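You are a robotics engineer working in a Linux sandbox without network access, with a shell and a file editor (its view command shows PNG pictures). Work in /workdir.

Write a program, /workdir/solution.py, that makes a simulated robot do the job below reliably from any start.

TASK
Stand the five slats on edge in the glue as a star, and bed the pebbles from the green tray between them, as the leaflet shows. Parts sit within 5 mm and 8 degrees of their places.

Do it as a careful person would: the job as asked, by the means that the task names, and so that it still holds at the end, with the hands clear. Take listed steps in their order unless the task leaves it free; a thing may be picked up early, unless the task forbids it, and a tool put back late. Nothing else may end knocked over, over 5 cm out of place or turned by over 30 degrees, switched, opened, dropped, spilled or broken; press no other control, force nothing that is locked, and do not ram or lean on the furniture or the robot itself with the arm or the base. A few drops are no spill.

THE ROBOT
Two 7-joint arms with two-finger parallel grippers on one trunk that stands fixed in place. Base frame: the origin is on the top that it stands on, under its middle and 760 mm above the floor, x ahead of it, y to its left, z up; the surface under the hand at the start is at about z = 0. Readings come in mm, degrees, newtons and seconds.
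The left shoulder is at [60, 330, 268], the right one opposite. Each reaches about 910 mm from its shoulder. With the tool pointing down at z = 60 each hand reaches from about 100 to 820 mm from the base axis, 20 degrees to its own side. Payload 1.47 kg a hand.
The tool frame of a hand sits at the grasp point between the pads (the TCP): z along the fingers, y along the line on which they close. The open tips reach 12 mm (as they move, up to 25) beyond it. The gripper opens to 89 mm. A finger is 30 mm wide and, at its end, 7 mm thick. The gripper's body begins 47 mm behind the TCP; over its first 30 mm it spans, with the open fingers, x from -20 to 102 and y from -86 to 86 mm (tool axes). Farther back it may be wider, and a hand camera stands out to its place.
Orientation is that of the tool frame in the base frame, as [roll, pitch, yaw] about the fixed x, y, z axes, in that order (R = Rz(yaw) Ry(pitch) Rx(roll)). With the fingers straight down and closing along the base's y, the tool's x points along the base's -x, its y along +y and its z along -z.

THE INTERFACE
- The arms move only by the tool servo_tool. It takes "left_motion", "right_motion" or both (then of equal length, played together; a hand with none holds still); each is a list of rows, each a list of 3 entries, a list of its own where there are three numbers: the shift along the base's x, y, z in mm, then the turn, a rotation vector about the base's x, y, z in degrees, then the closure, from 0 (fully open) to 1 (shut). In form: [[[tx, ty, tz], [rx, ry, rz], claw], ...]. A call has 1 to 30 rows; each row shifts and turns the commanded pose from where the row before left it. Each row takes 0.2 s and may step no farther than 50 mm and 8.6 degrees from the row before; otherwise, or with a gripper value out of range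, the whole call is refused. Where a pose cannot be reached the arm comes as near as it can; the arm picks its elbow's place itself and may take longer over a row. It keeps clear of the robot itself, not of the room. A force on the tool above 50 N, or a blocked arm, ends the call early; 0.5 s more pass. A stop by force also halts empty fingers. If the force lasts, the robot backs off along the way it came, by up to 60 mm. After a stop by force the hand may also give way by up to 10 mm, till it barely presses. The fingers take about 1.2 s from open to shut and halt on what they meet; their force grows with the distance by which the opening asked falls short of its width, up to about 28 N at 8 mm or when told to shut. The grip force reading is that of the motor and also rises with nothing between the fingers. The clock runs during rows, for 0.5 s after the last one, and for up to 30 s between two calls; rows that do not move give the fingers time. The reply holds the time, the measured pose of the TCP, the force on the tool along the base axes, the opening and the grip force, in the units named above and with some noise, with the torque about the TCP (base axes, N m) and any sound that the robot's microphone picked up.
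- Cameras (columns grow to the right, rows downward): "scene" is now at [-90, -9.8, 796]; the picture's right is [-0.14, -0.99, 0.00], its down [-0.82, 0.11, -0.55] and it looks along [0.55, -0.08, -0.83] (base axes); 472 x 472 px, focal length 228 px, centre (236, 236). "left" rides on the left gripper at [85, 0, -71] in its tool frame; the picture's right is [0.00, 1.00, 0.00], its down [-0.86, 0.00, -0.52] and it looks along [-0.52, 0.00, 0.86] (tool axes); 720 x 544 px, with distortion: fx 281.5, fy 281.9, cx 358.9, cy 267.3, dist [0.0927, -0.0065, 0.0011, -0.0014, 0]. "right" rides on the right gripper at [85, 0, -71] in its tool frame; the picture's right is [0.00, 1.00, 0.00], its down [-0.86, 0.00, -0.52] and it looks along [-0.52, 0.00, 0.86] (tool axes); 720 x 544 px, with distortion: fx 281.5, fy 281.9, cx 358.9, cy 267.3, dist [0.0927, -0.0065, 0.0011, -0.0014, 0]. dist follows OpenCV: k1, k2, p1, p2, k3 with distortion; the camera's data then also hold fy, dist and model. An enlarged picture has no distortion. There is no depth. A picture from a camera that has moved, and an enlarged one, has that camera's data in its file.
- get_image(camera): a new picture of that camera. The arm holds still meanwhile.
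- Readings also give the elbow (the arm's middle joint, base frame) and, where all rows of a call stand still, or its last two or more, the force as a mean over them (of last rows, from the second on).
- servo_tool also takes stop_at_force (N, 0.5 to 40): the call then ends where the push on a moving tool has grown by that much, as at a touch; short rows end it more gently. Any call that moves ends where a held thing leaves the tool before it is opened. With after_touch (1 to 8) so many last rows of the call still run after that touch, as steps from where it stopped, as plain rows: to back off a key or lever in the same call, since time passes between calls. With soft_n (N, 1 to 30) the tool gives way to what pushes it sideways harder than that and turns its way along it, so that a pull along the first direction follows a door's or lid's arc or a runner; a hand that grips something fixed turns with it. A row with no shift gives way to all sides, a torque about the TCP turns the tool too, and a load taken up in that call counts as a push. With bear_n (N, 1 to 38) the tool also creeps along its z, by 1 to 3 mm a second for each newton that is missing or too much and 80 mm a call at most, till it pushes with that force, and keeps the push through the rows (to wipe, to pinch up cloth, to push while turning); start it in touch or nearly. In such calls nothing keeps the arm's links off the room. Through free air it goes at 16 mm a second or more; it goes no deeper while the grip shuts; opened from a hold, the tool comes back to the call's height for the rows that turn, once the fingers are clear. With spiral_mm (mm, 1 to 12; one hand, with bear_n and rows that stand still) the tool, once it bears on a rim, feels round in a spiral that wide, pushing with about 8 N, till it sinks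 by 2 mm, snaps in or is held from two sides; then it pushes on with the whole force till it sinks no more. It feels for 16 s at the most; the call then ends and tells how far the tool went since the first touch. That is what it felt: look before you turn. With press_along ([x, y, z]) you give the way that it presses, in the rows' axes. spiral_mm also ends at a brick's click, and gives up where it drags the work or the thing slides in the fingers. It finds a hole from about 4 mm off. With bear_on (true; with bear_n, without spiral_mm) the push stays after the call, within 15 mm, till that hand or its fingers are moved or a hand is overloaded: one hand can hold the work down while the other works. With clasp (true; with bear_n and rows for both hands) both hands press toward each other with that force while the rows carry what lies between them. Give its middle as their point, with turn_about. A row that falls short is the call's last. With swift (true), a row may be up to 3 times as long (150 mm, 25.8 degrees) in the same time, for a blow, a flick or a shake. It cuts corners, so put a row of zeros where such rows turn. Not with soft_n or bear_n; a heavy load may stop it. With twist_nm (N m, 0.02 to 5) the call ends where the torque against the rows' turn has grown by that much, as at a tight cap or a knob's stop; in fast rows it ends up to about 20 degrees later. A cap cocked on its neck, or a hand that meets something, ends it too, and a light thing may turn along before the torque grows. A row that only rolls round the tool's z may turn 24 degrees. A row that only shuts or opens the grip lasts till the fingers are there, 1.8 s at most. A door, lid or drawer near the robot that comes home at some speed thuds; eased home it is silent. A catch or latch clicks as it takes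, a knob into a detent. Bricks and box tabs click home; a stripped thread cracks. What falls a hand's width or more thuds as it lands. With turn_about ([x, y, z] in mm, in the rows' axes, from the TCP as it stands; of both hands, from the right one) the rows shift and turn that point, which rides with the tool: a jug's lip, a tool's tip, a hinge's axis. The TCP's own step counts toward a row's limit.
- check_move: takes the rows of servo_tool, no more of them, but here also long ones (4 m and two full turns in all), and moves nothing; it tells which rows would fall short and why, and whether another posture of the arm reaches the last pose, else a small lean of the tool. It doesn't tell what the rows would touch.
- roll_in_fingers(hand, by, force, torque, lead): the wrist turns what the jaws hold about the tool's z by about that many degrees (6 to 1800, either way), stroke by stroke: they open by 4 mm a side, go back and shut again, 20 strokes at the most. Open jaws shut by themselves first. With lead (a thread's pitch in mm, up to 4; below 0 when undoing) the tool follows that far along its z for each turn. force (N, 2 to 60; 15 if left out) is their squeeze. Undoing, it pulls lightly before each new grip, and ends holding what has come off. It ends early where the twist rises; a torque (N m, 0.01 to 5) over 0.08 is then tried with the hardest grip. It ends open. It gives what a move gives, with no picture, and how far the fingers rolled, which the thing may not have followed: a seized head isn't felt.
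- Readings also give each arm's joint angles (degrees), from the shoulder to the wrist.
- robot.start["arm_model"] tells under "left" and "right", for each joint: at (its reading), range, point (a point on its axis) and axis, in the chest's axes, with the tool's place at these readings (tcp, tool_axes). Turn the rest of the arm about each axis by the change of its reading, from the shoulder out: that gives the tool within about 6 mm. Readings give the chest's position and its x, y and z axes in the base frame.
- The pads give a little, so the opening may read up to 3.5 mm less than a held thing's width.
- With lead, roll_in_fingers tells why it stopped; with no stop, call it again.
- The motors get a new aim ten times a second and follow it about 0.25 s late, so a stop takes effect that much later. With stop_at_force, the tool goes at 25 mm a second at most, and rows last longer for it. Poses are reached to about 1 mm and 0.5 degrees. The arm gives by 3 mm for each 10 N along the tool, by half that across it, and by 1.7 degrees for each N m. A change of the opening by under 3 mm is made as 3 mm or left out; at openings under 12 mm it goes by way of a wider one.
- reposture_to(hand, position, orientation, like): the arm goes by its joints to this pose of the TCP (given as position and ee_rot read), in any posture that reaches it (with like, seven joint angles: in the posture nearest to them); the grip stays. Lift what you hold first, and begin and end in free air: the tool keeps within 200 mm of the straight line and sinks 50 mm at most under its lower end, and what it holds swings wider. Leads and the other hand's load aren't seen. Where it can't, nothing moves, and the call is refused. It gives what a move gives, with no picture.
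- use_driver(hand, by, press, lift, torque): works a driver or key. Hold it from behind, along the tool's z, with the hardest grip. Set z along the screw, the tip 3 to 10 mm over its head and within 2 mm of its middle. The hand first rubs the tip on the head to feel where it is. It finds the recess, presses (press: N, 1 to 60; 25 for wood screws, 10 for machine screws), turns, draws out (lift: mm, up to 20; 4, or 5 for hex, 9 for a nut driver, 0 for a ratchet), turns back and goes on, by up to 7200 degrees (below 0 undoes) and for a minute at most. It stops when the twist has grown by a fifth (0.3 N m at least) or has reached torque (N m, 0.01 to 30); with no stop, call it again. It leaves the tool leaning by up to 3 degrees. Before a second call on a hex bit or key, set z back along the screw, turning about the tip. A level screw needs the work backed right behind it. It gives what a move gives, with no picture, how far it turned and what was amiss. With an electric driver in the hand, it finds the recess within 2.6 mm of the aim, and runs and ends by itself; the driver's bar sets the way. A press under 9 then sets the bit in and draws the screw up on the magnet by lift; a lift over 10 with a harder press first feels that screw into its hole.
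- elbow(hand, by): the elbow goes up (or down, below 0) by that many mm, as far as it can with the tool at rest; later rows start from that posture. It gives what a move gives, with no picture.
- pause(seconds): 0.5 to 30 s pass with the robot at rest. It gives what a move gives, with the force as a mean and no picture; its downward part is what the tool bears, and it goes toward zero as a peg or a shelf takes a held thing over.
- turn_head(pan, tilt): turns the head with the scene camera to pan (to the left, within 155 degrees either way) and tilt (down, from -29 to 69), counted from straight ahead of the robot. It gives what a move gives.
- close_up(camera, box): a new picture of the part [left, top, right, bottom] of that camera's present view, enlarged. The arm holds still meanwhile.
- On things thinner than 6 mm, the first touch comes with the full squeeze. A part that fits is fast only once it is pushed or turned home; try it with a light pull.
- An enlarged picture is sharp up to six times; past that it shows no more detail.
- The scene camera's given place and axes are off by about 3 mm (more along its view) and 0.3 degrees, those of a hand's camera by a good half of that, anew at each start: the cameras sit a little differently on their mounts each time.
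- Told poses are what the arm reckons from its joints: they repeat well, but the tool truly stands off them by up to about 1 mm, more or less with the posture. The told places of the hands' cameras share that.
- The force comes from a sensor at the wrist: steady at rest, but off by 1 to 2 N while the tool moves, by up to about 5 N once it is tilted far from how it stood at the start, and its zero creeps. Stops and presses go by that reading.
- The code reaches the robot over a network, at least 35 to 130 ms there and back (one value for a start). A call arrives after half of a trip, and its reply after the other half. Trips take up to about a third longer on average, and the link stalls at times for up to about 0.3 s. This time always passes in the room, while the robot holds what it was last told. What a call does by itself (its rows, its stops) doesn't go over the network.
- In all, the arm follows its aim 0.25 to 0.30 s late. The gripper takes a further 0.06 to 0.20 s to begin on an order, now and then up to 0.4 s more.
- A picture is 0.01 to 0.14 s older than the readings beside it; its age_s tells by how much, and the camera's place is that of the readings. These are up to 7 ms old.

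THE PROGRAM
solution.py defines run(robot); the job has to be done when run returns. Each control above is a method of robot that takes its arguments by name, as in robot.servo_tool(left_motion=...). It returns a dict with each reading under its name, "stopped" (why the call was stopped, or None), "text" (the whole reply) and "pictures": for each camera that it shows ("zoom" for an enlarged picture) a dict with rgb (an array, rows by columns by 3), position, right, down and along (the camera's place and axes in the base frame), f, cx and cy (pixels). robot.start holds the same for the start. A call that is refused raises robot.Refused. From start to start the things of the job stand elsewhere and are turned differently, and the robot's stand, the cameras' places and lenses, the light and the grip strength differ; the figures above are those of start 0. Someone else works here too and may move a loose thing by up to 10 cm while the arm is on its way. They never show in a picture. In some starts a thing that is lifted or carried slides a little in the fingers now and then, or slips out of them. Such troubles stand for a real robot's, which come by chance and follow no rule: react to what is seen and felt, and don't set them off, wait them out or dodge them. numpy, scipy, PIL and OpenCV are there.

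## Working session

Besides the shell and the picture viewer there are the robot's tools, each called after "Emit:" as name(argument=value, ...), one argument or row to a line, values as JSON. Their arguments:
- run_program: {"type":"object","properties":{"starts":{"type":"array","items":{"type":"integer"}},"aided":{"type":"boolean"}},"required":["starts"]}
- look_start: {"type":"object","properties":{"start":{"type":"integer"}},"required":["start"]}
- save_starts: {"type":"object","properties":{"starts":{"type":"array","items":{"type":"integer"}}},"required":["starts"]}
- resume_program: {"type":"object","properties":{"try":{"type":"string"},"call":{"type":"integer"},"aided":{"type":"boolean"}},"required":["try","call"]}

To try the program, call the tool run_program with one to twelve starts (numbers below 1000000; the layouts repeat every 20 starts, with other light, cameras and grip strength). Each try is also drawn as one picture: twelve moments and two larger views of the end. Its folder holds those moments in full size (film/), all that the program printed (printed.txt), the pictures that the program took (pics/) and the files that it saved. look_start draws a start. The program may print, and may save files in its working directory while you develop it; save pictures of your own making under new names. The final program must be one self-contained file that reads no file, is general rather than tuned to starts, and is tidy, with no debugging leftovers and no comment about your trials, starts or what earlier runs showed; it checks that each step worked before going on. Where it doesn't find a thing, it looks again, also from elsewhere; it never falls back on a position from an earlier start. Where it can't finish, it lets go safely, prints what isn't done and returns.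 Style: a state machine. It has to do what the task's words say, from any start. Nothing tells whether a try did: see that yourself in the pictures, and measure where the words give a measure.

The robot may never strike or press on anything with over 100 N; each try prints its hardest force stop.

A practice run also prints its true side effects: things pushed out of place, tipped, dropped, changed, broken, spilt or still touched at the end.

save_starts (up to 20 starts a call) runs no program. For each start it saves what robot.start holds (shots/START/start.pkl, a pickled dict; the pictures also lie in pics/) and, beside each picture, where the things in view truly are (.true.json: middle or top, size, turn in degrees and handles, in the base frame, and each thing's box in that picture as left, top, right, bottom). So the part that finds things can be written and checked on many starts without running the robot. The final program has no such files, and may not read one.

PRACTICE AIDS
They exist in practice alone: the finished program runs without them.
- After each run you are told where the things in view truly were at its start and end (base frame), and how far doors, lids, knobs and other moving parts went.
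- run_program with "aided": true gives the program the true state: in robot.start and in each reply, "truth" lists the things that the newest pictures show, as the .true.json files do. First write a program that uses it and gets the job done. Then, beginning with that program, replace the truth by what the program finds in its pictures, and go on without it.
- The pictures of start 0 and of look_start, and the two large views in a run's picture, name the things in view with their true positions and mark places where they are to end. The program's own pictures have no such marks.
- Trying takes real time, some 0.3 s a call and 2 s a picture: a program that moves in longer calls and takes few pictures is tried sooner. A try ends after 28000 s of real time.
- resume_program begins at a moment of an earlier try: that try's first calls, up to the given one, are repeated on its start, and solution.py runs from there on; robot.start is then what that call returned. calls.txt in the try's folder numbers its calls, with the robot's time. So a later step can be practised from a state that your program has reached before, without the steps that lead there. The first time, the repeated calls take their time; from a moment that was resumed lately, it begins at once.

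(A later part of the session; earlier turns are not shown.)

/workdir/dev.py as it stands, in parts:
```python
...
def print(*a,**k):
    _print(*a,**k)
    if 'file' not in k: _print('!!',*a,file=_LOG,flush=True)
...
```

```bash
cd /workdir; sed -n 860,1300p core.py; cat dev.py mk.py sm.sh tl.py
```

```text
    @property
    def other_arm(self):
        return self.arms["right" if self.arm.side == "left" else "left"]

    def use(self, side):
        """Puts this arm to work and the other one out of its way. Tells whether that was a change."""
        changed = self.arm is not self.arms[side]
        if changed:
            self.arm = self.arms[side]
            self.other_arm.park()
        return changed

    def floor_at(self, view, point):
        """The height that a part at this point rests on."""
        if box_distance(to_frame(self.board, point[:2]), BOARD_EDGES[:2]) < 0:
            return GLUE_Z
        if self.tray is not None and box_distance(to_frame(self.tray, point[:2]), TRAY_HALF) < 0:
            return TRAY_Z
        around = view.colours(at_height(point[:2] + 19 * heading(ANGLES), RACK_Z))
        return RACK_Z if brown(around).mean() > 0.22 else TABLE_Z

    def board_guesses(self):
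        """Where the board may be: where it was, then as it shows from high up."""
        if self.board is not None:
            yield self.board
        for lookout in ((360, 0), (330, -130), (330, 130), (400, 0)):
            self.arm.hold_camera(lookout, 430.0)
            yield find_board(self.arm.look(), np.array([360.0, lookout[1]]), (130, 200))

    def locate_board(self):
        """Measures the board from above and gives that view."""
        for guess in self.board_guesses():
            if self.arm.mount_error is None:
                self.arm.calibrate(guess)
            self.arm.hold_camera(guess, 310.0)
            view = self.arm.look(guess, (125, 125))
            board = fit_board(view, guess)
            if board is not None:
                for part in self.on_board:
                    part.pose = compose(board, relative(self.board, part.pose))
                self.board = board
                return view
        raise Trouble("the glued board is not to be seen")

    def look_closely(self, part):
        """The part as it shows from straight above, or None."""
        if part.kind == "slat":
            self.arm.hold_camera(part.pose, 240.0)
            seen = find_slats(self.arm.look(part.pose, (85, 85)), part.pose, (25, 25), self.floor_at)
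            return min(seen, key=lambda slat: apart(slat.pose, part.pose), default=None)
        self.arm.hold_camera(part.pose, 205.0, tilt=8.0)
        seen = fit_pebble(self.arm.look(part.pose, (22, 22), part.floor + 8), part.kind, part.pose, part.floor)
        return seen if seen.fit > 0.55 and apart(seen.pose, part.pose) < 5 else None

    def look_over(self, centre, half, kind):
        """The slats or the pebbles that lie in this region and not on the board."""
        self.arm.hold_camera(centre, 130 + 1.5 * max(half))
        view = self.arm.look(centre, np.add(half, 20))
        if kind == "slat":
            parts = find_slats(view, centre, half, self.floor_at)
        else:
            tray = find_tray(view, centre, np.add(half, 20))
            self.tray = self.tray if tray is None else tray
            parts = find_pebbles(view, centre, half, self.floor_at, slats=self.on_board)
        return [part for part in parts if part.floor != GLUE_Z]

    def stock_regions(self, kind):
        """Where to look for a part: the likeliest region first."""
        for lead in [lead for lead in self.leads if lead[0] == kind]:
            yield lead[1], (110, 110)
            self.leads = [other for other in self.leads if other is not lead]
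        if kind == "slat":
            yield self.board[:2] + (10, 240), (130, 150)
        else:
            for lookout in ((400, self.board[1] - 250), (350, self.board[1] - 350)):
                if self.tray is not None:
                    yield self.tray[:2], TRAY_HALF + 5
                self.arm.hold_camera(lookout, 430.0)
                tray = find_tray(self.arm.look(), lookout, (220, 300))
                self.tray = self.tray if tray is None else tray
        for shift in ((90, -120), (-90, -120), (90, 90), (-90, 90), (90, 300), (-90, 300), (90, -330)):
            if abs(shift[1] - 100 * self.arm.sign) < 300:
                yield self.board[:2] + shift, (115, 125)

    def take_stock(self, view):
        """Settles what lies on the board, and what lies in each place."""
        known = self.on_board
        slats = find_slats(view, self.board, (100, 100), self.floor_at, [part for part in known if part.kind == "slat"])
        pebbles = find_pebbles(view, self.board, (105, 105), self.floor_at,
                               [part for part in known if part.kind != "slat"], slats)
        self.on_board = [slat for slat in slats if slat.floor == GLUE_Z]
        for pebble in pebbles:
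            same = [old for old in known if old.exact and old.kind == pebble.kind and apart(old.pose, pebble.pose) < 1.5]
            seen = same[0] if same else self.look_closely(pebble) if pebble.floor == GLUE_Z else None
            if seen is not None:
                self.on_board.append(replace(seen, pose=np.append(pebble.pose[:2], seen.pose[2])))
        for place in self.places:
            pose = compose(self.board, place.pose)
            near = [part for part in self.on_board if part.kind == place.kind and apart(part.pose, pose) < 15]
            place.part = min(near, key=lambda part: apart(part.pose, pose), default=None)

    # ---- planning

    def surroundings(self, *without):
        parts = [part for part in self.on_board + self.off_board if part not in without]
        return Surroundings(parts, self.board, self.tray, self.mishaps)

    def goals_for(self, part, place, around):
        """Free poses close to a place, with what it costs to be that far off it."""
        pose = compose(self.board, place.pose)
        if place.kind == "slat":
            shifts, flips = [turned(np.sign(place.pose[:2]) * SLAT_EASE, self.board[2])], (0, 180)
        else:
            shifts = [np.zeros(2)] + [size * heading(angle) for size in (1.1, 2.2, 3.1) for angle in np.arange(0.0, 360.0, 30.0)]
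            flips = (0,)
        outline = replace(part, pose=pose).outline()
        return [(*(pose[:2] + shift), pose[2] + flip, 0.3 * shift @ shift) for shift in shifts for flip in flips
                if around.room(outline + shift, GLUE_Z + 8).min() > (-1 if place.kind == "slat" else 1)]

    def move_to_place(self, part, grasps, around):
        """The best way straight to an open place, or None."""
        moves = []
        for place in self.open_places if part.exact else ():
            if place.kind == part.kind and place.part in (None, self.part):
                move = best_move(self.arm, grasps, self.goals_for(part, place, around), GLUE_Z, around)
                moves.append(move and replace(move, place=place))
                if move and (move.cost < 2 or part.kind == "slat"):
                    break
        return cheapest(moves)

    def move_aside(self, part, grasps, around):
        """The best way to a free spot: in the tray for a pebble, in front of the board for a slat."""
        if part.kind == "slat":
            goals = [(*to_world(self.board, (x, 0)), self.board[2] + yaw, -x / 20) for x in (-128, -160) for yaw in (90, -90)]
            goals = [goal for goal in goals if around.distances(np.array([goal[:2]]), 0.0)[0] > 20]
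            return best_move(self.arm, grasps, goals, TABLE_Z, around)
        spots = to_world(self.tray, grid((0, 0), TRAY_HALF - (70, 70), 4.0).reshape(-1, 2))
        spot = spots[around.distances(spots, GLUE_Z + 1).argmax()]
        goals = [(*spot, part.pose[2] + turn, abs(turn) / 200) for turn in range(-135, 181, 45)]
        return best_move(self.arm, grasps, goals, TRAY_Z, around)

    def make_room(self):
        """The neighbour to take away so that the fingers get at the part, or None."""
        def rank(other):
            still_stuck = not usable_grasps(self.arm, self.part, self.surroundings(self.part, other))
            return still_stuck, other.kind == "slat", other.gap(self.part)

        return min((other for other in self.on_board + self.off_board
                    if other is not self.part and other.gap(self.part) < 20
                    and usable_grasps(self.arm, other, self.surroundings(other))), key=rank, default=None)

    # ---- handling

    def tool_over(self, pose):
        return compose(pose, self.move.grasp.pose)

    def tool_height(self, floor):
        return floor + self.move.grasp.lift + TIP_REACH

    def check_hold(self):
        if not self.arm.holds():
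            raise Trouble(f"the {self.part.kind} part has left the fingers")
        if self.move.place is not None and abs(self.arm.opening - self.held_width) > 2:
            raise Trouble(f"the {self.part.kind} part has turned in the fingers")

    def lower(self, tool, z):
        """Lowers the held part till it rests. Tells how far above z that is."""
        for depth, step, force in ((-3, 2.5, 2.5), (3, 0.6, 1.5), (10, 1.0, 1.5)):
            if self.arm.sink(tool, z - depth, step, force):
                break
        return self.arm.pose[2] - z

    def let_go(self):
        self.arm.grip(self.arm.opening + 2 * RELEASE_GAP + 1)
        self.held_width = None
        self.arm.rise(CARRY_Z)

    # ---- states

    def prepare(self):
        """Tunes both hands' cameras on the bare glue."""
        for side in ("right", "left"):
            self.use(side)
            glue = self.locate_board().colours(at_height(grid(self.board, (80, 60), 3.0, self.board[2]), GLUE_Z))
            self.arm.white = self.arm.white * np.median(glue, (0, 1))
        self.prepared = True
        return State.REVIEW

    def review(self):
        """Measures the board and all on it, and settles which places come next."""
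        self.take_stock(self.locate_board())
        todo = [place for place in self.places
                if place.tries < 7 and not place.done(self.board, GOOD if place.tries < 3 else ALLOWED)]
        if not todo and not self.inspected:
            self.inspected = True
            self.on_board = [replace(part, exact=False) for part in self.on_board]
            return State.REVIEW
        if not todo:
            return State.FINISH
        settled = [place.part for place in self.places if place not in todo]
        self.strays = [part for part in self.on_board if part not in settled]
        self.open_places = [place for place in todo if place.step == todo[0].step]
        return State.FIND

    def find(self):
        """Chooses the part: one that lies amiss on the board, else one from the stock."""
        self.part = min(self.strays, key=lambda part: part.kind == "slat", default=None)
        kind = (self.part or self.open_places[0]).kind
        if self.use("left" if kind == "slat" else "right"):
            self.locate_board()
        if self.part is not None:
            return State.PLAN
        for centre, half in self.stock_regions(kind):
            self.off_board = self.look_over(centre, half, kind)
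            choices = [part for part in self.off_board if part.kind == kind]
            for part in sorted(choices, key=lambda part: (part.fit < 0.7, apart(part.pose, self.board))):
                seen = self.look_closely(part)
                if seen is not None and seen.floor != GLUE_Z:
                    self.off_board = [other for other in self.off_board if other.gap(seen) > -3 and other is not part]
                    self.part = seen
                    return State.PLAN
        self.open_places[0].tries += 4
        raise Trouble(f"no {kind} part is to be found")

    def plan(self):
        """Settles the grasp and the goal. A part that cannot go straight to a place is set aside first."""
        part, around = self.part, self.surroundings(self.part)
        grasps = usable_grasps(self.arm, part, around)
        if not grasps:
            self.part = self.make_room()
            if self.part is None:
                self.open_places[0].tries += 2
                raise Trouble(f"the fingers have no room at the {part.kind} part")
            part, around = self.part, self.surroundings(self.part)
            self.open_places, grasps = [], usable_grasps(self.arm, part, around)
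        if part.kind == "slat" and not part.upright:
            grasp = min(grasps, key=lambda grasp: grasp.cost)
            self.move = Move(grasp.cost, grasp, part.pose, part.floor)
            return State.PICK
        self.move = self.move_to_place(part, grasps, around)
        if self.move is None or self.move.cost > 4 and part.kind != "slat":
            aside = self.move_aside(part, grasps, around)
            if aside and self.move:
                moved = replace(part, pose=aside.goal, floor=aside.floor)
                onward = self.move_to_place(moved, usable_grasps(self.arm, moved, around), around)
                aside = onward and replace(aside, cost=aside.cost + onward.cost + 1.5)
            self.move = cheapest([self.move, aside])
        if self.move is None:
            raise Trouble(f"there is no room to set the {part.kind} part down")
        if self.move.place is None and self.open_places:
            self.open_places[0].tries += 0.5
        return State.PICK

    def pick(self):
        arm, part, grasp = self.arm, self.part, self.move.grasp
        tool = self.tool_over(part.pose)
        arm.travel(*tool[:2], CARRY_Z, tool[2], opening=grasp.width + 2 * grasp.gap)
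        if part.kind == "slat":
            seen = fit_slat(arm.look(part.pose, (66, 24), part.floor + part.height, part.pose[2]), part, 3.0)
        else:
            seen = fit_pebble(arm.look(part.pose, (22, 22), part.floor + 8), part.kind, part.pose, part.floor)
        if seen.fit > (0.55 if part.kind == "slat" else 0.2) and apart(seen.pose, part.pose) < 3:
            part.pose = seen.pose if part.kind == "slat" else part.pose
        elif self.doubted is None or apart(self.doubted, part.pose) > 2.5:
            self.doubted = part.pose
            raise Trouble(f"the {part.kind} part does not show where it was")
        tool, z = self.tool_over(part.pose), self.tool_height(part.floor)
        arm.travel(*tool[:2], CARRY_Z, tool[2])
        self.mishaps.append(tool)
        if arm.sink(tool, z + 14, 4.0, 2.5) or arm.sink(tool, z, 3.0, 2.5):
            if arm.pose[2] > z + 4:
                raise Trouble(f"a finger met something beside the {part.kind} part")
            arm.rise(arm.pose[2] + 1)
        arm.grip(0.0)
        if not arm.holds() or abs(arm.opening + 1 - grasp.width) > (4 if part.exact else 14):
            raise Trouble(f"the fingers closed to {arm.opening} mm on a width of {grasp.width:.1f} mm")
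        self.mishaps.pop()
        self.held_width = arm.opening
        self.on_board = [other for other in self.on_board if other is not part]
        self.off_board = [other for other in self.off_board if other is not part]
        self.leads = [lead for lead in self.leads if lead[0] != part.kind or apart(lead[1], part.pose) > 160]
        arm.rise(CARRY_Z)
        self.check_hold()
        return State.STAND_UP if part.kind == "slat" and not part.upright else State.CARRY

    def stand_up(self):
        """Passes a slat that was taken flat to the other hand, which takes it by its faces."""
        giver, taker, grasp = self.arm, self.other_arm, self.move.grasp
        middle = np.array(HANDOVER)
        offsets = abs(grasp.pose[0]), abs(grasp.pose[0]) - 64
        depths = TIP_REACH + grasp.lift - SLAT_THICKNESS / 2, TIP_REACH + 10 - SLAT_HEIGHT / 2 + 45
        turns = (180.0, 0.0, 45.0 * giver.sign), (0.0, 0.0, 45.0 * giver.sign)
        for arm, offset, depth, turn, opening in zip((giver, taker), offsets, depths, turns, (None, 34.0)):
            position = middle + (offset, 0, 0) - depth * orientation(*turn)[:, 2]
            arm.travel(*position, *turn, opening=opening, step=25.0)
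            arm.travel(*position, *turn)
            self.check_hold()
        if taker.reach(45.0, 3.0, stop_at_force=3.0):
            taker.grip(0.0, soft_n=3.0)
        if not taker.holds() or taker.opening > SLAT_THICKNESS + 3:
            taker.grip(34.0)
            taker.reach(-45.0, 6.0)
            raise Trouble("the second hand took no hold of the slat")
        giver.grip(SLAT_HEIGHT + 14)
        self.arm, self.held_width = taker, taker.opening
        self.part = replace(self.part, upright=True)
        giver.reach(-45.0, 6.0)
        giver.park()
        self.move.grasp = Grasp(np.array([offsets[1], 0.0, 0.0]), SLAT_THICKNESS, 10.0, 6.0, 0.0)
        return State.RECOVER

    def carry(self):
        """Takes the part over its goal, and makes sure that the board is still there."""
        tool = self.tool_over(self.move.goal)
        self.arm.travel(*tool[:2], CARRY_Z, tool[2], step=25.0)
        self.check_hold()
        slats = [part for part in self.on_board if part.kind == "slat"]
        if self.move.place is not None and register(self.arm.look(), self.board, slats) is None:
            goal = relative(self.board, self.move.goal)
            self.locate_board()
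            self.move.goal = compose(self.board, goal)
            tool = self.tool_over(self.move.goal)
        self.arm.travel(*tool[:2], CARRY_Z, tool[2], step=25.0)
        return State.SET_DOWN

    def set_down(self):
        part, move = self.part, self.move
        tool = self.tool_over(move.goal)
        above = self.lower(tool, self.tool_height(move.floor))
        self.check_hold()
        if move.place is not None:
            move.place.tries += 1
            if above > 6:
                self.mishaps.append(tool)
                raise Trouble(f"the {part.kind} part came to rest {above:.0f} mm above the glue")
        self.let_go()
        if move.place is not None:
            self.on_board.append(Part(part.kind, move.goal, GLUE_Z))
        elif part.kind == "slat":
            self.leads.append((part.kind, move.goal[:2]))
        return State.REVIEW

    def recover(self):
        """Gets the hand clear, and has what it holds set aside."""
        if not self.prepared:
            return State.PREPARE
        if self.held_width is not None and not self.arm.holds():
            self.held_width = None
            self.leads.append((self.part.kind, self.arm.pose[:2].copy()))
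        if self.held_width is None and self.arm.pose[2] < CARRY_Z - 15:
            self.arm.grip(max(self.arm.asked, self.arm.opening + 4))
        self.arm.rise(CARRY_Z)
        self.other_arm.park()
        if self.held_width is None:
            return State.REVIEW
        aside = self.move_aside(self.part, [self.move.grasp], self.surroundings(self.part))
        self.move = aside or Move(0.0, self.move.grasp, self.part.pose, self.part.floor)
        return State.CARRY

    def finish(self):
        missing = [place for place in self.places if self.board is None or not place.done(self.board, ALLOWED)]
        for place in missing:
            print(f"Not done: the {place.kind} part at {place.pose[:2].round().tolist()} on the board.")
        if not missing:
            print("The star is complete.")
        if self.held_width is not None and self.recover() is State.CARRY:
            self.carry()
            self.set_down()
        for arm in self.arms.values():
            arm.park()
        return State.END


def run(robot):
    Job(robot).run()


# ======================= development logging
import time as _time, pickle as _pickle
_T={'t':None,'n':0}
def _things(r):
    t=r.get('truth',[]); return t['things'] if isinstance(t,dict) else t
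def _f(a,n=1): return np.round(np.asarray(a,float),n).tolist()
def _near(p,kind=None):
    T=[t for t in (_T['t'] or []) if 'yaw' in t and 'centre' in t] ; T=[t for t in T if kind is None or ('slat' in t['name'])==(kind=='slat')]
    if not T: return ''
    t=min(T,key=lambda t:apart(t['centre'],p))
    yaw=t['yaw']+(90 if kind=='slat' else 0)
    return f"[truth d {_f(np.array(t['centre'][:2])-p[:2])} z {t['centre'][2]} dyaw {wrap(yaw-p[2],180 if kind=='slat' else 360):.0f} tilt {t.get('tilt')}]"
class _Spy:
    def __init__(s,r): s.r=r; s.start=r.start; s.Refused=r.Refused; s.k=0
    def __getattr__(s,name):
        f=getattr(s.r,name)
        def g(**kw):
            if s.k>1100: raise SystemExit('too many calls')
            r=f(**kw); s.k+=1; _T['k']=s.k
            if r.get('pictures'): _T['n']+=1
            if 'truth' in r:
                new=_things(r)
                if new: _T['t']=new
            if 'time' in r: _T['time']=r['time']
            st=r.get('stopped')
            if st and 'as much as was asked' not in st: _log('   STOP',st)
            for l in r.get('text','').split('\n'):
                if 'sound' in l or 'hear' in l or 'short' in l: _log('   TEXT',l[:200])
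            if r.get('pictures'): _T['last']=r
            return r
        return g
_LOG=open('log.txt','w')
def _log(*a): print(*a,file=_LOG,flush=True)
_print=print
def print(*a,**k):
    _print(*a,**k)
    if 'file' not in k: _print('!!',*a,file=_LOG,flush=True)
_VS=[]
def _ctx():
    j=_T.get('job')
    if j is None: return None
    pk=lambda p: None if p is None else dict(kind=p.kind,pose=p.pose.copy(),floor=p.floor,upright=p.upright,exact=p.exact)
    return dict(board=j.board,tray=j.tray,part=pk(j.part),grasp=None if j.move is None else dict(vars(j.move.grasp)),goal=j.move and j.move.goal,on_board=[pk(p) for p in j.on_board],holding=j.held_width)
_view=Arm.view
def _v(s,pic):
    v=_view(s,pic); _VS.append(dict(n=_T['n'],call=_T.get('k'),state=_T.get('state'),side=s.side,position=v.position.copy(),white=np.array(s.white),pose=s.pose.copy(),rotation=s.rotation.copy(),opening=s.opening,truth=_T['t'],given=np.array(pic['position']),ctx=_ctx())); return v
Arm.view=_v
def _wrapstate(name):
    f=getattr(Job,name)
    def g(s):
        _T['state']=name; t0=_time.process_time(); r=None
        try:
            r=f(s); return r
        finally:
            h=f"{_T.get('k')} t{_T.get('time',0):.0f} p{_T['n']} {name} ({_time.process_time()-t0:.1f})"; a=s.arm
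            if name=='review':
                _log(h,'board',_f(s.board,2),'white',_f(a.white,0),'n',len(s.on_board))
                for p in s.strays if r is State.FIND else []: _log('       STRAY',p.kind,_f(relative(s.board,p.pose)),bool(p.upright),bool(p.exact),'%.2f'%p.fit,_near(p.pose,p.kind))
                for p in s.places:
                    if p.part is not None and (s.move and p is s.move.place or r is State.FINISH or not p.done(s.board,GOOD)):
                        d=relative(s.board,p.part.pose)-p.pose; d[2]=wrap(d[2],180 if p.kind=='slat' else 360)
                        _log('      ',p.kind,_f(p.pose),'err',_f(d),'%.1f'%np.hypot(*d[:2]),'up',p.part.upright,'ex',p.part.exact,_near(p.part.pose,p.kind))
            elif name=='find' and r: _log(h,s.part.kind,_f(s.part.pose),s.part.floor,s.part.upright,'of',len(s.off_board),_near(s.part.pose,s.part.kind))
            elif name=='plan' and r:
                m=s.move; g_=m.grasp; tool=compose(m.goal,g_.pose)
                _log(h,s.part.kind,'grasp',_f(g_.pose),'w %.1f'%g_.width,g_.lift,g_.gap,'cost %.1f'%m.cost,'to',_f(m.place.pose) if m.place else 'ASIDE','shift',_f(relative(s.board,m.goal)[:2]-m.place.pose[:2]) if m.place else _f(m.goal),'room %.1f'%s.surroundings(s.part).finger_room(tool,g_.width+2.6,m.floor+g_.lift))
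            elif name in('pick','carry','set_down','recover','stand_up'): _log(h,_f(a.pose),'op',a.opening,'j',_f(a.reading[a.side+'_joint angles'],0),'el',_f(a.reading[a.side+'_elbow'],0),_f(s.part.pose) if name=='pick' else '')
            else: _log(h)
    setattr(Job,name,g)
for _s in State:
    if _s is not State.END: _wrapstate(_s.name.lower())
_sink=Arm.sink
def _sk(s,tool,z,step,force):
    r=_sink(s,tool,z,step,force); _log('      sink to %.1f'%z,r,'z %.1f'%s.pose[2],'off',_f([*(s.pose[:2]-tool[:2]),wrap(s.pose[3]-tool[2])]),'F',s.reading[s.side+'_force'],'op',s.opening); return r
Arm.sink=_sk
_reg=register
def register(view,board,slats):
    r=_reg(view,board,slats); _log('      register',None if r is None else _f(r-board,2)); return r
_fp=fit_pebble
def fit_pebble(view,kind,centre,floor):
    r=_fp(view,kind,centre,floor)
    if view.position[2]<230: _log('      pebble',kind,None if r is None else (_f(r.pose),bool(r.upright),r.info),_near(centre if r is None else r.pose,kind))
    return r
_cal=Arm.calibrate
def _c(s,b): _cal(s,b); _log('      mount',s.side,_f(s.mount_error,2),'bias',_f(s.camera_bias))
Arm.calibrate=_c
_carry=Job.carry
def _ca(s):
    k=_T['carries']=_T.get('carries',0)+1
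    if k in DROPS: _T['drop']=DROPS[k]
    return _carry(s)
Job.carry=_ca
_play=Arm.play
def _pl(s,steps,opening=None,**kw):
    f=_T.pop('drop',None)
    if f is None: return _play(s,steps,opening,**kw)
    k=int(f*(len(steps)-1)); steps=list(steps)+[np.zeros((2,3))]*max(0,min(30-len(steps),k+6-len(steps)))
    rows=[[list(map(float,a)),list(map(float,b)),float(1-(s.opening+8)/FULL_OPENING) if k<=i<k+3 else 1.0] for i,(a,b) in enumerate(steps)]
    _log('   FORCED DROP row',k,'of',len(rows))
    s.take_reading(s.robot.servo_tool(**{s.side+'_motion':rows}))
Arm.play=_pl
def run(robot):
    spy=_Spy(robot)
    if RESUME:
        a,b=spy.get_image(camera='left'),spy.get_image(camera='right')
        spy.start=dict(spy.pause(seconds=0.5),pictures={**a['pictures'],**b['pictures']})
    j=_T['job']=Job(spy)
    if RESUME:
        for side,(m,w) in RESUME['arms'].items(): j.arms[side].mount_error=np.array(m); j.arms[side].white=np.array(w)
        j.board=np.array(RESUME['board']); j.prepared=True
        def prep():
            for arm in j.arms.values():
                if arm.pose[2]<60: arm.grip(arm.opening+4)
                arm.rise(CARRY_Z)
            j.use(RESUME['side']); return State.REVIEW
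        j.prepare=prep
    if STOP_AT:
        rv=j.review
        def review():
            r=rv()
            return State.END if r is State.FIND and j.open_places[0].step>=STOP_AT and not j.strays else r
        j.review=review
    try: j.run()
    finally: _pickle.dump(_VS,open('views.pkl','wb'))
import sys,re,glob,pickle
# usage: python mk.py [resume=RUN:side] [drops={..}] [stop=N]
a=dict(x.split('=',1) for x in sys.argv[1:]); R=None
if 'resume' in a:
    run,side=a['resume'].split(':'); d=glob.glob(f'/workdir/runs/{run}*')[0]; log=open(d+'/log.txt').read()
    vs=pickle.load(open(d+'/views.pkl','rb'))
    R=dict(side=side,board=[float(x) for x in vs[-1]['ctx']['board']],arms={})
    for s in('left','right'):
        w=[v['white'] for v in vs if v['side']==s and v['state']!='prepare']
        R['arms'][s]=(eval(re.search(r'mount %s (\[.*?\])'%s,log).group(1)),[float(x) for x in (w[-1] if w else [v['white'] for v in vs if v['side']==s][-1])])
open('/workdir/solution.py','w').write(open('/workdir/core.py').read()+f"\nRESUME={R!r}\nDROPS={a.get('drops','{}')}\nSTOP_AT={a.get('stop',0)}\n"+open('/workdir/dev.py').read())
# short summary of a log
grep -v "sink\|carry (\|set_down\|register\|mount\|  pebble\| pick (\|review (" $1 | sed 's/\[truth d/[t/; s/up True ex True//; s/ tilt 0//' | cut -c1-170
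import pickle,cv2,numpy as np,sys,json,glob
def L(run,name): return pickle.load(open(glob.glob(f'/workdir/runs/{run}*')[0]+f'/{name}.pkl','rb'))
def show(ims,out='tmp/a.png',s=1,rot=False,cols=2):
    o=[]
    for im in ims:
        if rot: im=cv2.rotate(im,cv2.ROTATE_180)
        if im.ndim==2: im=np.dstack([im]*3)
        o.append(cv2.resize(im,None,fx=s,fy=s,interpolation=cv2.INTER_CUBIC if s>=1 else cv2.INTER_AREA))
    H=max(i.shape[0] for i in o);W=max(i.shape[1] for i in o)
    cols=min(cols,len(o)); rows=-(-len(o)//cols)
    M=np.zeros((H*rows,W*cols,3),np.uint8)
    for k,i in enumerate(o): M[k//cols*H:k//cols*H+i.shape[0],k%cols*W:k%cols*W+i.shape[1]]=i
    cv2.imwrite('/workdir/'+out,M[:,:,::-1])
def P(run,name):
    d=glob.glob(f'/workdir/runs/{run}*')[0]+'/pics/'+name
    p=json.load(open(d+'.json')); p={k:(np.array(v,float) if isinstance(v,list) else v) for k,v in p.items()}
    p['rgb']=cv2.imread(d+'.png')[:,:,::-1].copy(); return p
ST=[0,1,6,8,11,13,19,25]
def D(s,name,run='009'): return pickle.load(open(f'/workdir/runs/{run}_start{s}/{name}.pkl','rb'))
import importlib.util as _iu
def core():
    sys.path.insert(0,'/workdir'); import core as c; return c
def VS(run):
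    d=glob.glob(f'/workdir/runs/{run}*')[0]
    vs=pickle.load(open(d+'/views.pkl','rb'))
    names=sorted((f.split('/')[-1][:-4] for f in glob.glob(d+'/pics/*.png') if not f.split('/')[-1].startswith('000_')),key=lambda n:int(n.split('_')[0]))
    for v in vs:
        v['name']=names[v['n']-1] if v['n']<=len(names) else None; v['run']=run
    return vs
def V(v):
    c=core(); return c.View(P(v['run'],v['name']),v['position'],v['white'])
def PT(d):
    c=core(); return None if d is None else c.Part(d['kind'],d['pose'].copy(),d['floor'],d['upright'],d['exact'])
def ortho(view,centre,half,z,step=0.25,yaw=0):
    c=core(); pts=c.grid(centre,half,step,yaw)[::-1,::-1]
    im=np.clip(view.colours(c.at_height(pts,z))*200,0,255).astype(np.uint8)
    def px(p): 
        q=c.turned(np.asarray(p)[...,:2]-np.asarray(centre)[:2],-yaw)
        return np.stack([im.shape[1]//2-q[...,1]/step,im.shape[0]//2-q[...,0]/step],-1)
    return np.ascontiguousarray(im),px
def outline(part):
    c=core()
    if part.kind=='slat': return c.to_world(part.pose,np.array([(1,1),(1,-1),(-1,-1),(-1,1)])*part.half)
    return c.to_world(part.pose,c.heading(c.ANGLES)*part.radii[:,None])
def draw(im,px,pts,col=(0,255,0)):
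    cv2.polylines(im,[np.rint(px(pts)*16).astype(np.int32)],True,col,1,cv2.LINE_AA,4)
```

```bash
cd /workdir; ls runs | tail -12; head -60 runs/017_start3/log.txt | cut -c1-260
```

```text
015_start4
015_start5
015_start7
016_start3
017_start0
017_start1
017_start10
017_start2
017_start3
017_start4
017_start6
017_start9
      mount right [-0.02, -0.86, -0.9] bias [-1.0, -1.6, 0.0]
      mount left [0.37, 0.11, 0.76] bias [0.6, -0.7, -0.2]
22 t39 p9 prepare (3.2)
24 t40 p10 review (1.0) board [357.41, -45.77, 1.62] white [217.0, 207.0, 203.0] n 0
28 t50 p12 find (4.6) slat [387.6, 142.4, 25.7] 8.0 True of 4 [truth d [0.4, 0.6] z 19.0 dyaw 0 tilt 0]
28 t50 p12 plan (0.1) slat grasp [0.0, 0.0, 0.0] w 8.0 10.0 6.0 cost 0.0 to [0.0, 0.0, 90.0] shift [0.0, 0.0] room 50.0
      sink to 57.3 False z 57.5 off [0.3, -1.1, 0.1] F [-0.1, -0.1, 0.2] op 20.5
      sink to 43.3 False z 44.0 off [-0.5, 0.5, 0.1] F [-0.3, 0.0, 0.1] op 20.5
36 t65 p13 pick (0.1) [386.9, 143.3, 76.0, 25.8, 0.2, -0.0] op 8.0 j [54.0, -2.0, -25.0, 147.0, -1.0, 34.0, -124.0] el [100.0, 312.0, 562.0] [387.2, 142.5, 25.7]
      register [-0.17, 0.93, 0.17]
39 t69 p14 carry (0.0) [357.4, -45.8, 75.6, 91.8, 0.2, -0.0] op 8.0 j [72.0, 16.0, -20.0, 126.0, 9.0, 40.0, -43.0] el [117.0, 215.0, 537.0] 
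      sink to 46.6 False z 47.7 off [0.1, -0.0, -0.3] F [-0.1, 0.2, -0.3] op 8.0
      sink to 40.6 True z 44.0 off [0.3, 0.3, 0.2] F [-0.1, -0.1, 0.3] op 8.0
44 t78 p14 set_down (0.0) [357.5, -45.3, 75.9, 91.8, 0.2, -0.0] op 12.0 j [71.0, 16.0, -20.0, 126.0, 8.0, 40.0, -43.0] el [118.0, 216.0, 537.0] 
46 t82 p15 review (1.3) board [357.7, -45.88, 1.62] white [217.0, 207.0, 203.0] n 1
       slat [0.0, 0.0, 90.0] err [-0.2, 0.6, 0.2] 0.6 up True ex True [truth d [-0.5, 0.3] z 19.0 dyaw 0 tilt 0]
51 t92 p17 find (4.1) slat [370.2, 178.7, 25.7] 8.0 True of 3 [truth d [-0.2, 0.3] z 19.0 dyaw 0 tilt 0]
51 t92 p17 plan (0.1) slat grasp [0.0, 0.0, 0.0] w 8.0 10.0 6.0 cost 1.3 to [50.1, 37.6, 38.0] shift [1.8, 1.1] room 28.5
      sink to 57.3 False z 57.3 off [0.6, 0.5, -0.0] F [-0.2, 0.1, 0.1] op 19.5
      sink to 43.3 False z 43.3 off [-0.8, -0.0, -0.0] F [-0.2, -0.1, 0.1] op 19.5
59 t108 p18 pick (0.1) [369.2, 178.5, 76.2, 25.7, 0.2, 0.1] op 8.0 j [105.0, -40.0, -82.0, 150.0, -53.0, 52.0, -89.0] el [157.0, 492.0, 498.0] [370.0, 178.8, 25.7]
      register [0.14, 0.77, -0.07]
62 t112 p19 carry (0.1) [407.9, -5.7, 76.3, 39.8, 0.0, 0.0] op 8.0 j [159.0, -39.0, -110.0, 122.0, -47.0, 54.0, -64.0] el [264.0, 354.0, 483.0] 
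      sink to 46.6 False z 46.3 off [0.4, -0.3, 0.2] F [-0.1, 0.3, -0.3] op 8.0
      sink to 40.6 True z 43.5 off [0.0, -0.3, -0.3] F [-0.3, 0.2, 0.4] op 8.0
67 t121 p19 set_down (0.0) [408.1, -5.6, 76.0, 39.3, 0.1, -0.1] op 12.0 j [159.0, -40.0, -110.0, 121.0, -48.0, 54.0, -64.0] el [266.0, 356.0, 481.0] 
70 t128 p20 review (1.8) board [357.19, -46.24, 1.62] white [217.0, 207.0, 203.0] n 2
       slat [50.1, 37.6, 38.0] err [3.1, 1.4, -0.3] 3.4 up True ex True [truth d [-0.2, 0.8] z 19.0 dyaw -0 tilt 0]
76 t140 p22 find (4.1) slat [352.7, 214.4, 25.8] 8.0 True of 2 [truth d [0.3, 0.6] z 19.0 dyaw 0 tilt 0]
76 t140 p22 plan (0.1) slat grasp [0.0, 0.0, 180.0] w 8.0 10.0 6.0 cost 1.3 to [-50.1, 37.6, -38.0] shift [-1.8, 1.1] room 27.9
      sink to 57.3 False z 56.7 off [0.1, 0.6, -0.0] F [-0.2, 0.0, 0.1] op 19.5
      sink to 43.3 False z 43.2 off [0.4, -0.9, -0.0] F [-0.2, 0.0, 0.0] op 19.5
84 t153 p23 pick (0.1) [352.7, 214.5, 76.1, 205.7, 0.0, -0.5] op 8.0 j [125.0, 62.0, -100.0, 153.0, 67.0, 70.0, -1.0] el [-42.0, 91.0, 413.0] [352.8, 214.9, 25.7]
      register [0.26, 0.43, 0.0]
87 t157 p24 carry (0.2) [304.9, -9.3, 75.8, 143.6, -0.1, 0.0] op 8.0 j [137.0, 58.0, -89.0, 133.0, 66.0, 68.0, -28.0] el [-85.0, 121.0, 423.0] 
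      sink to 46.6 False z 47.6 off [-0.6, 0.0, -0.0] F [-0.3, 0.1, -0.2] op 8.0
      sink to 40.6 True z 43.5 off [-0.3, -0.4, -0.0] F [-0.1, -0.2, 0.7] op 8.0
92 t167 p24 set_down (0.0) [303.9, -8.7, 76.5, 143.6, 0.0, 0.0] op 12.0 j [137.0, 58.0, -89.0, 133.0, 66.0, 68.0, -28.0] el [-86.0, 122.0, 424.0] 
95 t172 p25 review (2.5) board [357.7, -45.85, 1.61] white [217.0, 207.0, 203.0] n 3
       slat [-50.1, 37.6, -38.0] err [-2.1, 0.3, 0.0] 2.1 up True ex True [truth d [-0.5, 0.4] z 19.0 dyaw 0 tilt 0]
   TEXT left hand out of reach, approached as far as the arm can: row 5 (row 5: the arm would meet the robot's body; short by 19.0 mm and 0.0 degrees)
   TEXT left hand out of reach, approached as far as the arm can: row 2 (row 2: the arm would meet the robot's body; short by 18.0 mm and 0.0 degrees)
   TEXT left hand out of reach, approached as far as the arm can: row 2 (row 2: the arm would meet the robot's body; short by 17.0 mm and 0.0 degrees)
102 t186 p26 find (3.1)
!! FIND: the left arm did not get there: None
102 t186 p26 recover (0.0) [280.3, 250.1, 161.3, 179.6, 19.6, -0.4] op 88.8 j [163.0, 94.0, -130.0, 176.0, 54.0, 78.0, -15.0] el [-211.0, 207.0, 279.0] 
   TEXT left hand out of reach, approached as far as the arm can: row 11 (row 11: the arm would meet the robot's body; short by 10.0 mm and 0.0 degrees)
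106 t192 p27 review (2.2) board [357.55, -46.17, 1.64] white [217.0, 207.0, 203.0] n 3
       slat [-50.1, 37.6, -38.0] err [-2.0, 0.3, -0.0] 2.0 up True ex True [truth d [-0.4, 0.8] z 19.0 dyaw 0 tilt 0]
   TEXT left hand out of reach, approached as far as the arm can: row 5 (row 5: the arm would meet the robot's body; short by 19.0 mm and 0.0 degrees)
   TEXT left hand out of reach, approached as far as the arm can: row 2 (row 2: the arm would meet the robot's body; short by 19.0 mm and 0.0 degrees)
   TEXT left hand out of reach, approached as far as the arm can: row 2 (row 2: the arm would meet the robot's body; short by 19.0 mm and 0.0 degrees)
113 t206 p28 find (2.3)
!! FIND: the left arm did not get there: None
113 t206 p28 recover (0.0) [279.4, 250.8, 163.8, 180.0, 20.0, 0.1] op 88.8 j [164.0, 95.0, -131.0, 177.0, 54.0, 78.0, -14.0] el [-212.0, 208.0, 275.0] 
   TEXT left hand out of reach, approached as far as the arm can: row 11 (row 11: the arm would meet the robot's body; short by 7.0 mm and 0.0 degrees)
117 t212 p29 review (2.5) board [357.69, -46.14, 1.64] white [217.0, 207.0, 203.0] n 3
       slat [-50.1, 37.6, -38.0] err [-2.0, 0.4, 0.0] 2.0 up True ex True [truth d [-0.5, 0.7] z 19.0 dyaw 0 tilt 0]
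   TEXT left hand out of reach, approached as far as the arm can: row 5 (row 5: the arm would meet the robot's body; short by 18.0 mm and 0.0 degrees)
   TEXT left hand out of reach, approached as far as the arm can: row 2 (row 2: the arm would meet the robot's body; short by 18.0 mm and 0.0 degrees)
```

```bash
cd /workdir; ls shots; python - <<'E'
import json,glob
for s in range(20):
    fs=glob.glob(f'shots/{s}/pics/*scene*.true.json')
    if not fs: continue
    t=json.load(open(fs[0])); t=t['things'] if isinstance(t,dict) else t
    print(s,[(x['name'][:10],[round(v) for v in (x.get('centre') or x.get('middle') or x.get('top'))[:2]],x.get('yaw')) for x in t if 'slat' in x['name'] or 'panel' in x['name'] or 'rack' in x['name']])
E
```

```text
0
1
10
11
12
13
14
15
16
17
18
19
2
3
4
5
6
7
8
9
0 [('painted sl', [364, 277], -97.0), ('painted sl', [360, 237], -97.0), ('painted sl', [355, 197], -97.0), ('painted sl', [339, 176], 82.0), ('painted sl', [346, 118], -97.0)]
1 [('painted sl', [376, 253], -90.0), ('painted sl', [376, 213], -90.0), ('painted sl', [376, 173], -90.0), ('painted sl', [376, 133], -90.0), ('painted sl', [377, 93], -90.0)]
2 [('painted sl', [308, 251], -58.0), ('painted sl', [329, 217], -58.0), ('painted sl', [350, 183], -58.0), ('painted sl', [371, 149], -58.0), ('painted sl', [392, 115], -58.0)]
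3 [('painted sl', [336, 251], -64.0), ('painted sl', [353, 215], -64.0), ('painted sl', [370, 179], -64.0), ('painted sl', [388, 143], -64.0), ('painted sl', [405, 107], -64.0)]
4 [('painted sl', [312, 267], -83.0), ('painted sl', [317, 227], -83.0), ('painted sl', [322, 187], -83.0), ('painted sl', [326, 147], -83.0), ('painted sl', [331, 108], -83.0)]
5 [('painted sl', [389, 255], -92.0), ('painted sl', [388, 215], -92.0), ('painted sl', [387, 175], -92.0), ('painted sl', [385, 135], -92.0), ('painted sl', [384, 95], -92.0)]
6 [('painted sl', [319, 367], -82.0), ('painted sl', [325, 327], -82.0), ('painted sl', [331, 287], -82.0), ('painted sl', [337, 248], -82.0), ('painted sl', [342, 208], -82.0)]
7 [('painted sl', [345, 219], -74.0), ('painted sl', [356, 181], -74.0), ('painted sl', [367, 142], -74.0), ('painted sl', [379, 104], -74.0), ('painted sl', [390, 65], -74.0)]
8 [('painted sl', [337, 202], -108.0), ('painted sl', [325, 164], -108.0), ('painted sl', [312, 126], -108.0), ('painted sl', [300, 88], -108.0), ('painted sl', [288, 50], -108.0)]
9 [('painted sl', [334, 210], -83.0), ('painted sl', [339, 171], -83.0), ('painted sl', [344, 131], -83.0), ('painted sl', [349, 91], -83.0), ('painted sl', [354, 51], -83.0)]
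10 [('painted sl', [356, 261], -81.0), ('painted sl', [362, 222], -81.0), ('painted sl', [369, 183], -81.0), ('painted sl', [375, 143], -81.0), ('painted sl', [382, 104], -81.0)]
11 [('painted sl', [399, 299], -95.0), ('painted sl', [396, 259], -95.0), ('painted sl', [392, 219], -95.0), ('painted sl', [388, 179], -95.0), ('painted sl', [385, 139], -95.0)]
12 [('painted sl', [378, 272], -104.0), ('painted sl', [369, 233], -104.0), ('painted sl', [359, 194], -104.0), ('painted sl', [350, 155], -104.0), ('painted sl', [341, 116], -104.0)]
13 [('painted sl', [422, 259], -115.0), ('painted sl', [405, 223], -115.0), ('painted sl', [388, 187], -115.0), ('painted sl', [371, 151], -115.0), ('painted sl', [354, 115], -115.0)]
14 [('painted sl', [355, 260], -78.0), ('painted sl', [363, 221], -78.0), ('painted sl', [372, 182], -78.0), ('painted sl', [380, 142], -78.0), ('painted sl', [388, 103], -78.0)]
15 [('painted sl', [372, 208], -84.0), ('painted sl', [375, 168], -84.0), ('painted sl', [379, 128], -84.0), ('painted sl', [383, 88], -84.0), ('painted sl', [387, 49], -84.0)]
16 [('painted sl', [423, 250], -116.0), ('painted sl', [406, 213], -116.0), ('painted sl', [389, 177], -116.0), ('painted sl', [372, 141], -116.0), ('painted sl', [355, 105], -116.0)]
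17 [('painted sl', [330, 257], -76.0), ('painted sl', [340, 218], -76.0), ('painted sl', [349, 179], -76.0), ('painted sl', [358, 140], -76.0), ('painted sl', [368, 101], -76.0)]
18 [('painted sl', [401, 263], -100.0), ('painted sl', [394, 223], -100.0), ('painted sl', [386, 184], -100.0), ('painted sl', [379, 145], -100.0), ('painted sl', [372, 105], -100.0)]
19 [('painted sl', [341, 268], -72.0), ('painted sl', [354, 230], -72.0), ('painted sl', [366, 192], -72.0), ('painted sl', [379, 154], -72.0), ('painted sl', [391, 116], -72.0)]
```

```bash
cd /workdir; python - <<'E'
import pickle,numpy as np
s=pickle.load(open('shots/0/start.pkl','rb'))
m=s['arm_model']['left']
print(m.keys() if isinstance(m,dict) else type(m))
for k,v in m.items():
    if k=='joints':
        for j in v: print(j)
    else: print(k,v)
E
grep -h "short\|!!" runs/01[2-7]*/log.txt | sed 's/row [0-9]*//g; s/[0-9.]* mm/X mm/g' | sort | uniq -c | sort -rn | head -30
```

```text
dict_keys(['at', 'range', 'point', 'axis', 'slides', 'tcp', 'tool_axes'])
at [26.8, -3.64, 3.2, 119.18, 0.27, 64.42, -150.07]
range [[-175.0, 175.0], [-116.0, 118.0], [-175.0, 175.0], [-3.0, 181.0], [-175.0, 175.0], [-95.0, 178.0], [-175.0, 175.0]]
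point [[60.0, 330.0, 0.0], [60.0, 330.0, 0.0], [43.4, 338.4, 292.4], [88.8, 312.2, 295.8], [385.5, 141.2, 218.0], [385.5, 141.2, 218.0], [451.4, 103.3, 121.0]]
axis [[0.0, 0.0, -1.0], [0.4509, 0.8926, 0.0], [0.0567, -0.0286, -0.998], [0.4999, 0.8661, 0.0035], [-0.7822, 0.4497, 0.4312], [0.4982, 0.8671, -0.0006], [-0.0002, 0.0008, 1.0]]
slides [False, False, False, False, False, False, False]
tcp [451.4, 103.2, -28.7]
tool_axes [[-1.0, -0.001, -0.0002], [-0.001, 1.0, -0.0008], [0.0002, -0.0008, -1.0]]
     84    TEXT left hand out of reach, approached as far as the arm can:  (: the arm would meet the robot's body; short by X mm and 0.0 degrees)
     22 !! FIND: the left arm did not get there: None
     11 !! PICK: the slat part is no longer where it was
      9 !! REVIEW: the glued board is not to be seen
      9 !! PICK: the tan part is no longer where it was
      9 !! FIND: no black part is to be found
      7 !! The star is complete.
      7 !! PLAN: the fingers have no room at the slat part
      7 !! Not done: the grey part at [46.0, 61.0] on the board.
      7 !! Not done: the grey part at [46.0, -61.0] on the board.
      7 !! Not done: the grey part at [-46.0, 61.0] on the board.
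      7 !! Not done: the grey part at [-46.0, -61.0] on the board.
      7 !! Not done: the black part at [20.0, 43.0] on the board.
      7 !! Not done: the black part at [20.0, -43.0] on the board.
      7 !! Not done: the black part at [-20.0, 43.0] on the board.
      7 !! Not done: the black part at [-20.0, -43.0] on the board.
      6 !! PICK: the tan part does not show where it was
      6 !! Not done: the tan part at [75.0, 20.0] on the board.
      6 !! Not done: the tan part at [75.0, -20.0] on the board.
      6 !! Not done: the tan part at [-75.0, 20.0] on the board.
      6 !! Not done: the tan part at [-75.0, -20.0] on the board.
      5 !! Not done: the slat part at [-50.0, -38.0] on the board.
      5 !! Not done: the red part at [43.0, 0.0] on the board.
      5 !! Not done: the red part at [-43.0, 0.0] on the board.
      3 !! SET_DOWN: the tan part came to rest X mm above the glue
      3 !! Not done: the slat part at [50.0, -38.0] on the board.
      2 !! SET_DOWN: the black part came to rest X mm above the glue
      2 !! Not done: the slat part at [-50.0, 38.0] on the board.
      2 !! FIND: no slat part is to be found
      2    TEXT left hand out of reach, approached as far as the arm can:  (: joint 2, 4 at its end (1 is at the shoulder); short by X mm and 0.0 degrees)
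```

```bash
cd /workdir; grep -n "" runs/017_start6/log.txt | grep -v sink | head -50 | cut -c1-230
```

```text
1:      mount right [0.21, 1.1, -0.68] bias [-1.8, -0.5, -0.1]
2:      mount left [-1.3, -0.24, 1.13] bias [-0.2, -0.7, -0.2]
3:21 t38 p9 prepare (3.3)
4:24 t40 p10 review (1.2) board [358.42, 54.41, 1.65] white [218.0, 195.0, 186.0] n 0
5:29 t50 p12 find (3.5) slat [342.8, 208.2, 8.2] 8.0 True of 4 [truth d [-0.8, -0.2] z 19.0 dyaw -0 tilt 0]
6:29 t50 p12 plan (0.1) slat grasp [0.0, 0.0, 0.0] w 8.0 10.0 6.0 cost 0.0 to [0.0, 0.0, 90.0] shift [0.0, 0.0] room 50.0
9:37 t66 p13 pick (0.1) [342.3, 208.7, 76.9, 8.4, -0.4, -0.1] op 8.0 j [64.0, -20.0, -44.0, 160.0, -24.0, 36.0, -131.0] el [64.0, 403.0, 556.0] [342.6, 208.4, 8.2]
10:      register [0.0, 0.0, -0.43]
11:40 t70 p14 carry (0.1) [359.0, 54.6, 75.7, 91.7, 0.0, 0.1] op 8.0 j [70.0, 4.0, -27.0, 141.0, 3.0, 35.0, -48.0] el [105.0, 276.0, 557.0] 
14:45 t80 p14 set_down (0.0) [358.6, 54.9, 75.7, 91.6, 0.0, 0.1] op 10.8 j [74.0, 4.0, -31.0, 141.0, 4.0, 35.0, -48.0] el [104.0, 276.0, 557.0] 
15:47 t84 p15 review (1.3) board [358.42, 54.38, 1.7] white [218.0, 195.0, 186.0] n 1
16:       slat [0.0, 0.0, 90.0] err [0.5, 0.5, -0.1] 0.7 up True ex True [truth d [-0.9, 0.2] z 19.0 dyaw 0 tilt 0]
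17:52 t95 p17 find (4.1) slat [337.0, 248.2, 8.2] 8.0 True of 3 [truth d [0.0, -0.2] z 19.0 dyaw -0 tilt 0]
18:52 t95 p17 plan (0.1) slat grasp [0.0, 0.0, 180.0] w 8.0 10.0 6.0 cost 1.3 to [50.1, 37.6, 38.0] shift [1.8, 1.1] room 27.5
21:60 t106 p18 pick (0.1) [337.2, 248.2, 76.4, 188.6, 0.1, -0.1] op 8.0 j [60.0, -26.0, -50.0, 163.0, -32.0, 40.0, 48.0] el [45.0, 436.0, 546.0] [337.3, 248.0, 8.5]
22:      register [-0.68, 0.38, -0.38]
23:63 t110 p19 carry (0.0) [409.3, 94.3, 76.5, 219.5, 0.1, -0.0] op 8.0 j [77.0, 8.0, -43.0, 138.0, 9.0, 36.0, 67.0] el [112.0, 262.0, 553.0] 
26:68 t119 p19 set_down (0.0) [409.2, 94.6, 75.8, 219.5, 0.0, 0.1] op 10.8 j [81.0, 8.0, -46.0, 138.0, 10.0, 36.0, 66.0] el [110.0, 259.0, 553.0] 
27:70 t122 p20 review (1.4) board [358.35, 54.3, 1.64] white [218.0, 195.0, 186.0] n 2
28:       slat [50.1, 37.6, 38.0] err [1.5, 1.1, 0.0] 1.8 up True ex True [truth d [-0.8, 0.6] z 19.0 dyaw 0 tilt 0]
29:76 t135 p22 find (4.3) slat [331.4, 288.0, 8.4] 8.0 True of 2 [truth d [-0.4, 0.0] z 19.0 dyaw -0 tilt 0]
30:76 t135 p22 plan (0.1) slat grasp [0.0, 0.0, 180.0] w 8.0 10.0 6.0 cost 1.3 to [-50.1, 37.6, -38.0] shift [-1.8, 1.1] room 28.6
33:84 t147 p23 pick (0.1) [331.5, 287.4, 76.7, 188.7, -0.3, 0.2] op 8.0 j [80.0, -74.0, -76.0, 160.0, -71.0, 80.0, 69.0] el [60.0, 613.0, 361.0] [331.6, 287.8, 8.4]
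34:      register [-0.09, 0.14, 0.12]
35:87 t151 p24 carry (0.1) [306.2, 91.7, 75.4, 143.5, 0.1, 0.0] op 8.0 j [128.0, -68.0, -82.0, 148.0, -72.0, 75.0, 58.0] el [266.0, 510.0, 385.0] 
38:92 t160 p24 set_down (0.0) [305.4, 91.6, 76.4, 144.0, 0.1, -0.0] op 10.8 j [128.0, -67.0, -82.0, 148.0, -71.0, 75.0, 59.0] el [265.0, 510.0, 388.0] 
39:95 t165 p25 review (1.4) board [358.57, 54.38, 1.66] white [218.0, 195.0, 186.0] n 3
40:       slat [-50.1, 37.6, -38.0] err [-1.8, 1.6, 0.5] 2.4 up True ex True [truth d [-0.6, -0.1] z 19.0 dyaw -0 tilt 0]
41:   TEXT left hand out of reach, approached as far as the arm can: row 5 (row 5: joint 2, 4 at its end (1 is at the shoulder); short by 6.0 mm and 0.0 degrees)
42:   TEXT left hand out of reach, approached as far as the arm can: row 2 (row 2: joint 2, 4 at its end (1 is at the shoulder); short by 4.0 mm and 0.0 degrees)
43:101 t177 p27 find (3.5) slat [325.4, 327.6, 8.4] 8.0 True of 1 [truth d [-0.4, -0.6] z 19.0 dyaw -0 tilt 0]
44:101 t177 p27 plan (0.1) slat grasp [0.0, 0.0, 180.0] w 8.0 10.0 6.0 cost 1.3 to [50.1, -37.6, -38.0] shift [1.8, -1.1] room 27.6
47:109 t188 p28 pick (0.1) [325.6, 327.2, 75.7, 188.7, -0.3, -0.1] op 8.0 j [72.0, -82.0, -76.0, 161.0, -74.0, 87.0, 62.0] el [17.0, 619.0, 323.0] [325.8, 327.6, 8.6]
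48:      register [-0.75, -0.0, 0.16]
49:112 t194 p29 carry (0.1) [412.0, 17.8, 76.6, 143.7, -0.2, 0.1] op 8.0 j [148.0, -74.0, -89.0, 121.0, -76.0, 82.0, 52.0] el [327.0, 433.0, 350.0] 
52:117 t202 p29 set_down (0.0) [411.9, 17.7, 76.4, 143.7, 0.5, 0.2] op 11.2 j [148.0, -73.0, -90.0, 122.0, -76.0, 81.0, 52.0] el [325.0, 435.0, 354.0] 
53:120 t206 p30 review (1.7) board [358.27, 54.26, 1.58] white [218.0, 195.0, 186.0] n 4
54:       slat [50.1, -37.6, -38.0] err [3.0, -0.3, 0.2] 3.1 up True ex True [truth d [-1.4, 0.2] z 19.0 dyaw 0 tilt 0]
55:   TEXT left hand out of reach, approached as far as the arm can: row 6 (row 6: the arm would meet the robot's body; short by 23.0 mm and 0.0 degrees)
56:   TEXT left hand out of reach, approached as far as the arm can: row 2 (row 2: the arm would meet the robot's body; short by 23.0 mm and 0.0 degrees)
57:   TEXT left hand out of reach, approached as far as the arm can: row 2 (row 2: the arm would meet the robot's body; short by 23.0 mm and 0.0 degrees)
58:127 t220 p31 find (2.5)
59:!! FIND: the left arm did not get there: None
60:127 t220 p31 recover (0.0) [264.3, 367.7, 167.2, 180.0, 20.1, 0.1] op 88.7 j [136.0, 96.0, -151.0, 181.0, 43.0, 81.0, -45.0] el [-137.0, 107.0, 282.0] 
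61:   TEXT left hand out of reach, approached as far as the arm can: row 12 (row 12: the arm would meet the robot's body; short by 9.0 mm and 0.0 degrees)
62:131 t226 p32 review (1.5) board [358.39, 54.15, 1.68] white [218.0, 195.0, 186.0] n 4
63:       slat [50.1, -37.6, -38.0] err [2.4, -0.1, 0.0] 2.4 up True ex True [truth d [-1.0, 0.0] z 19.0 dyaw 0 tilt 0]
64:   TEXT left hand out of reach, approached as far as the arm can: row 6 (row 6: the arm would meet the robot's body; short by 24.0 mm and 0.0 degrees)
65:   TEXT left hand out of reach, approached as far as the arm can: row 2 (row 2: the arm would meet the robot's body; short by 24.0 mm and 0.0 degrees)
66:   TEXT left hand out of reach, approached as far as the arm can: row 2 (row 2: the arm would meet the robot's body; short by 23.0 mm and 0.0 degrees)
```

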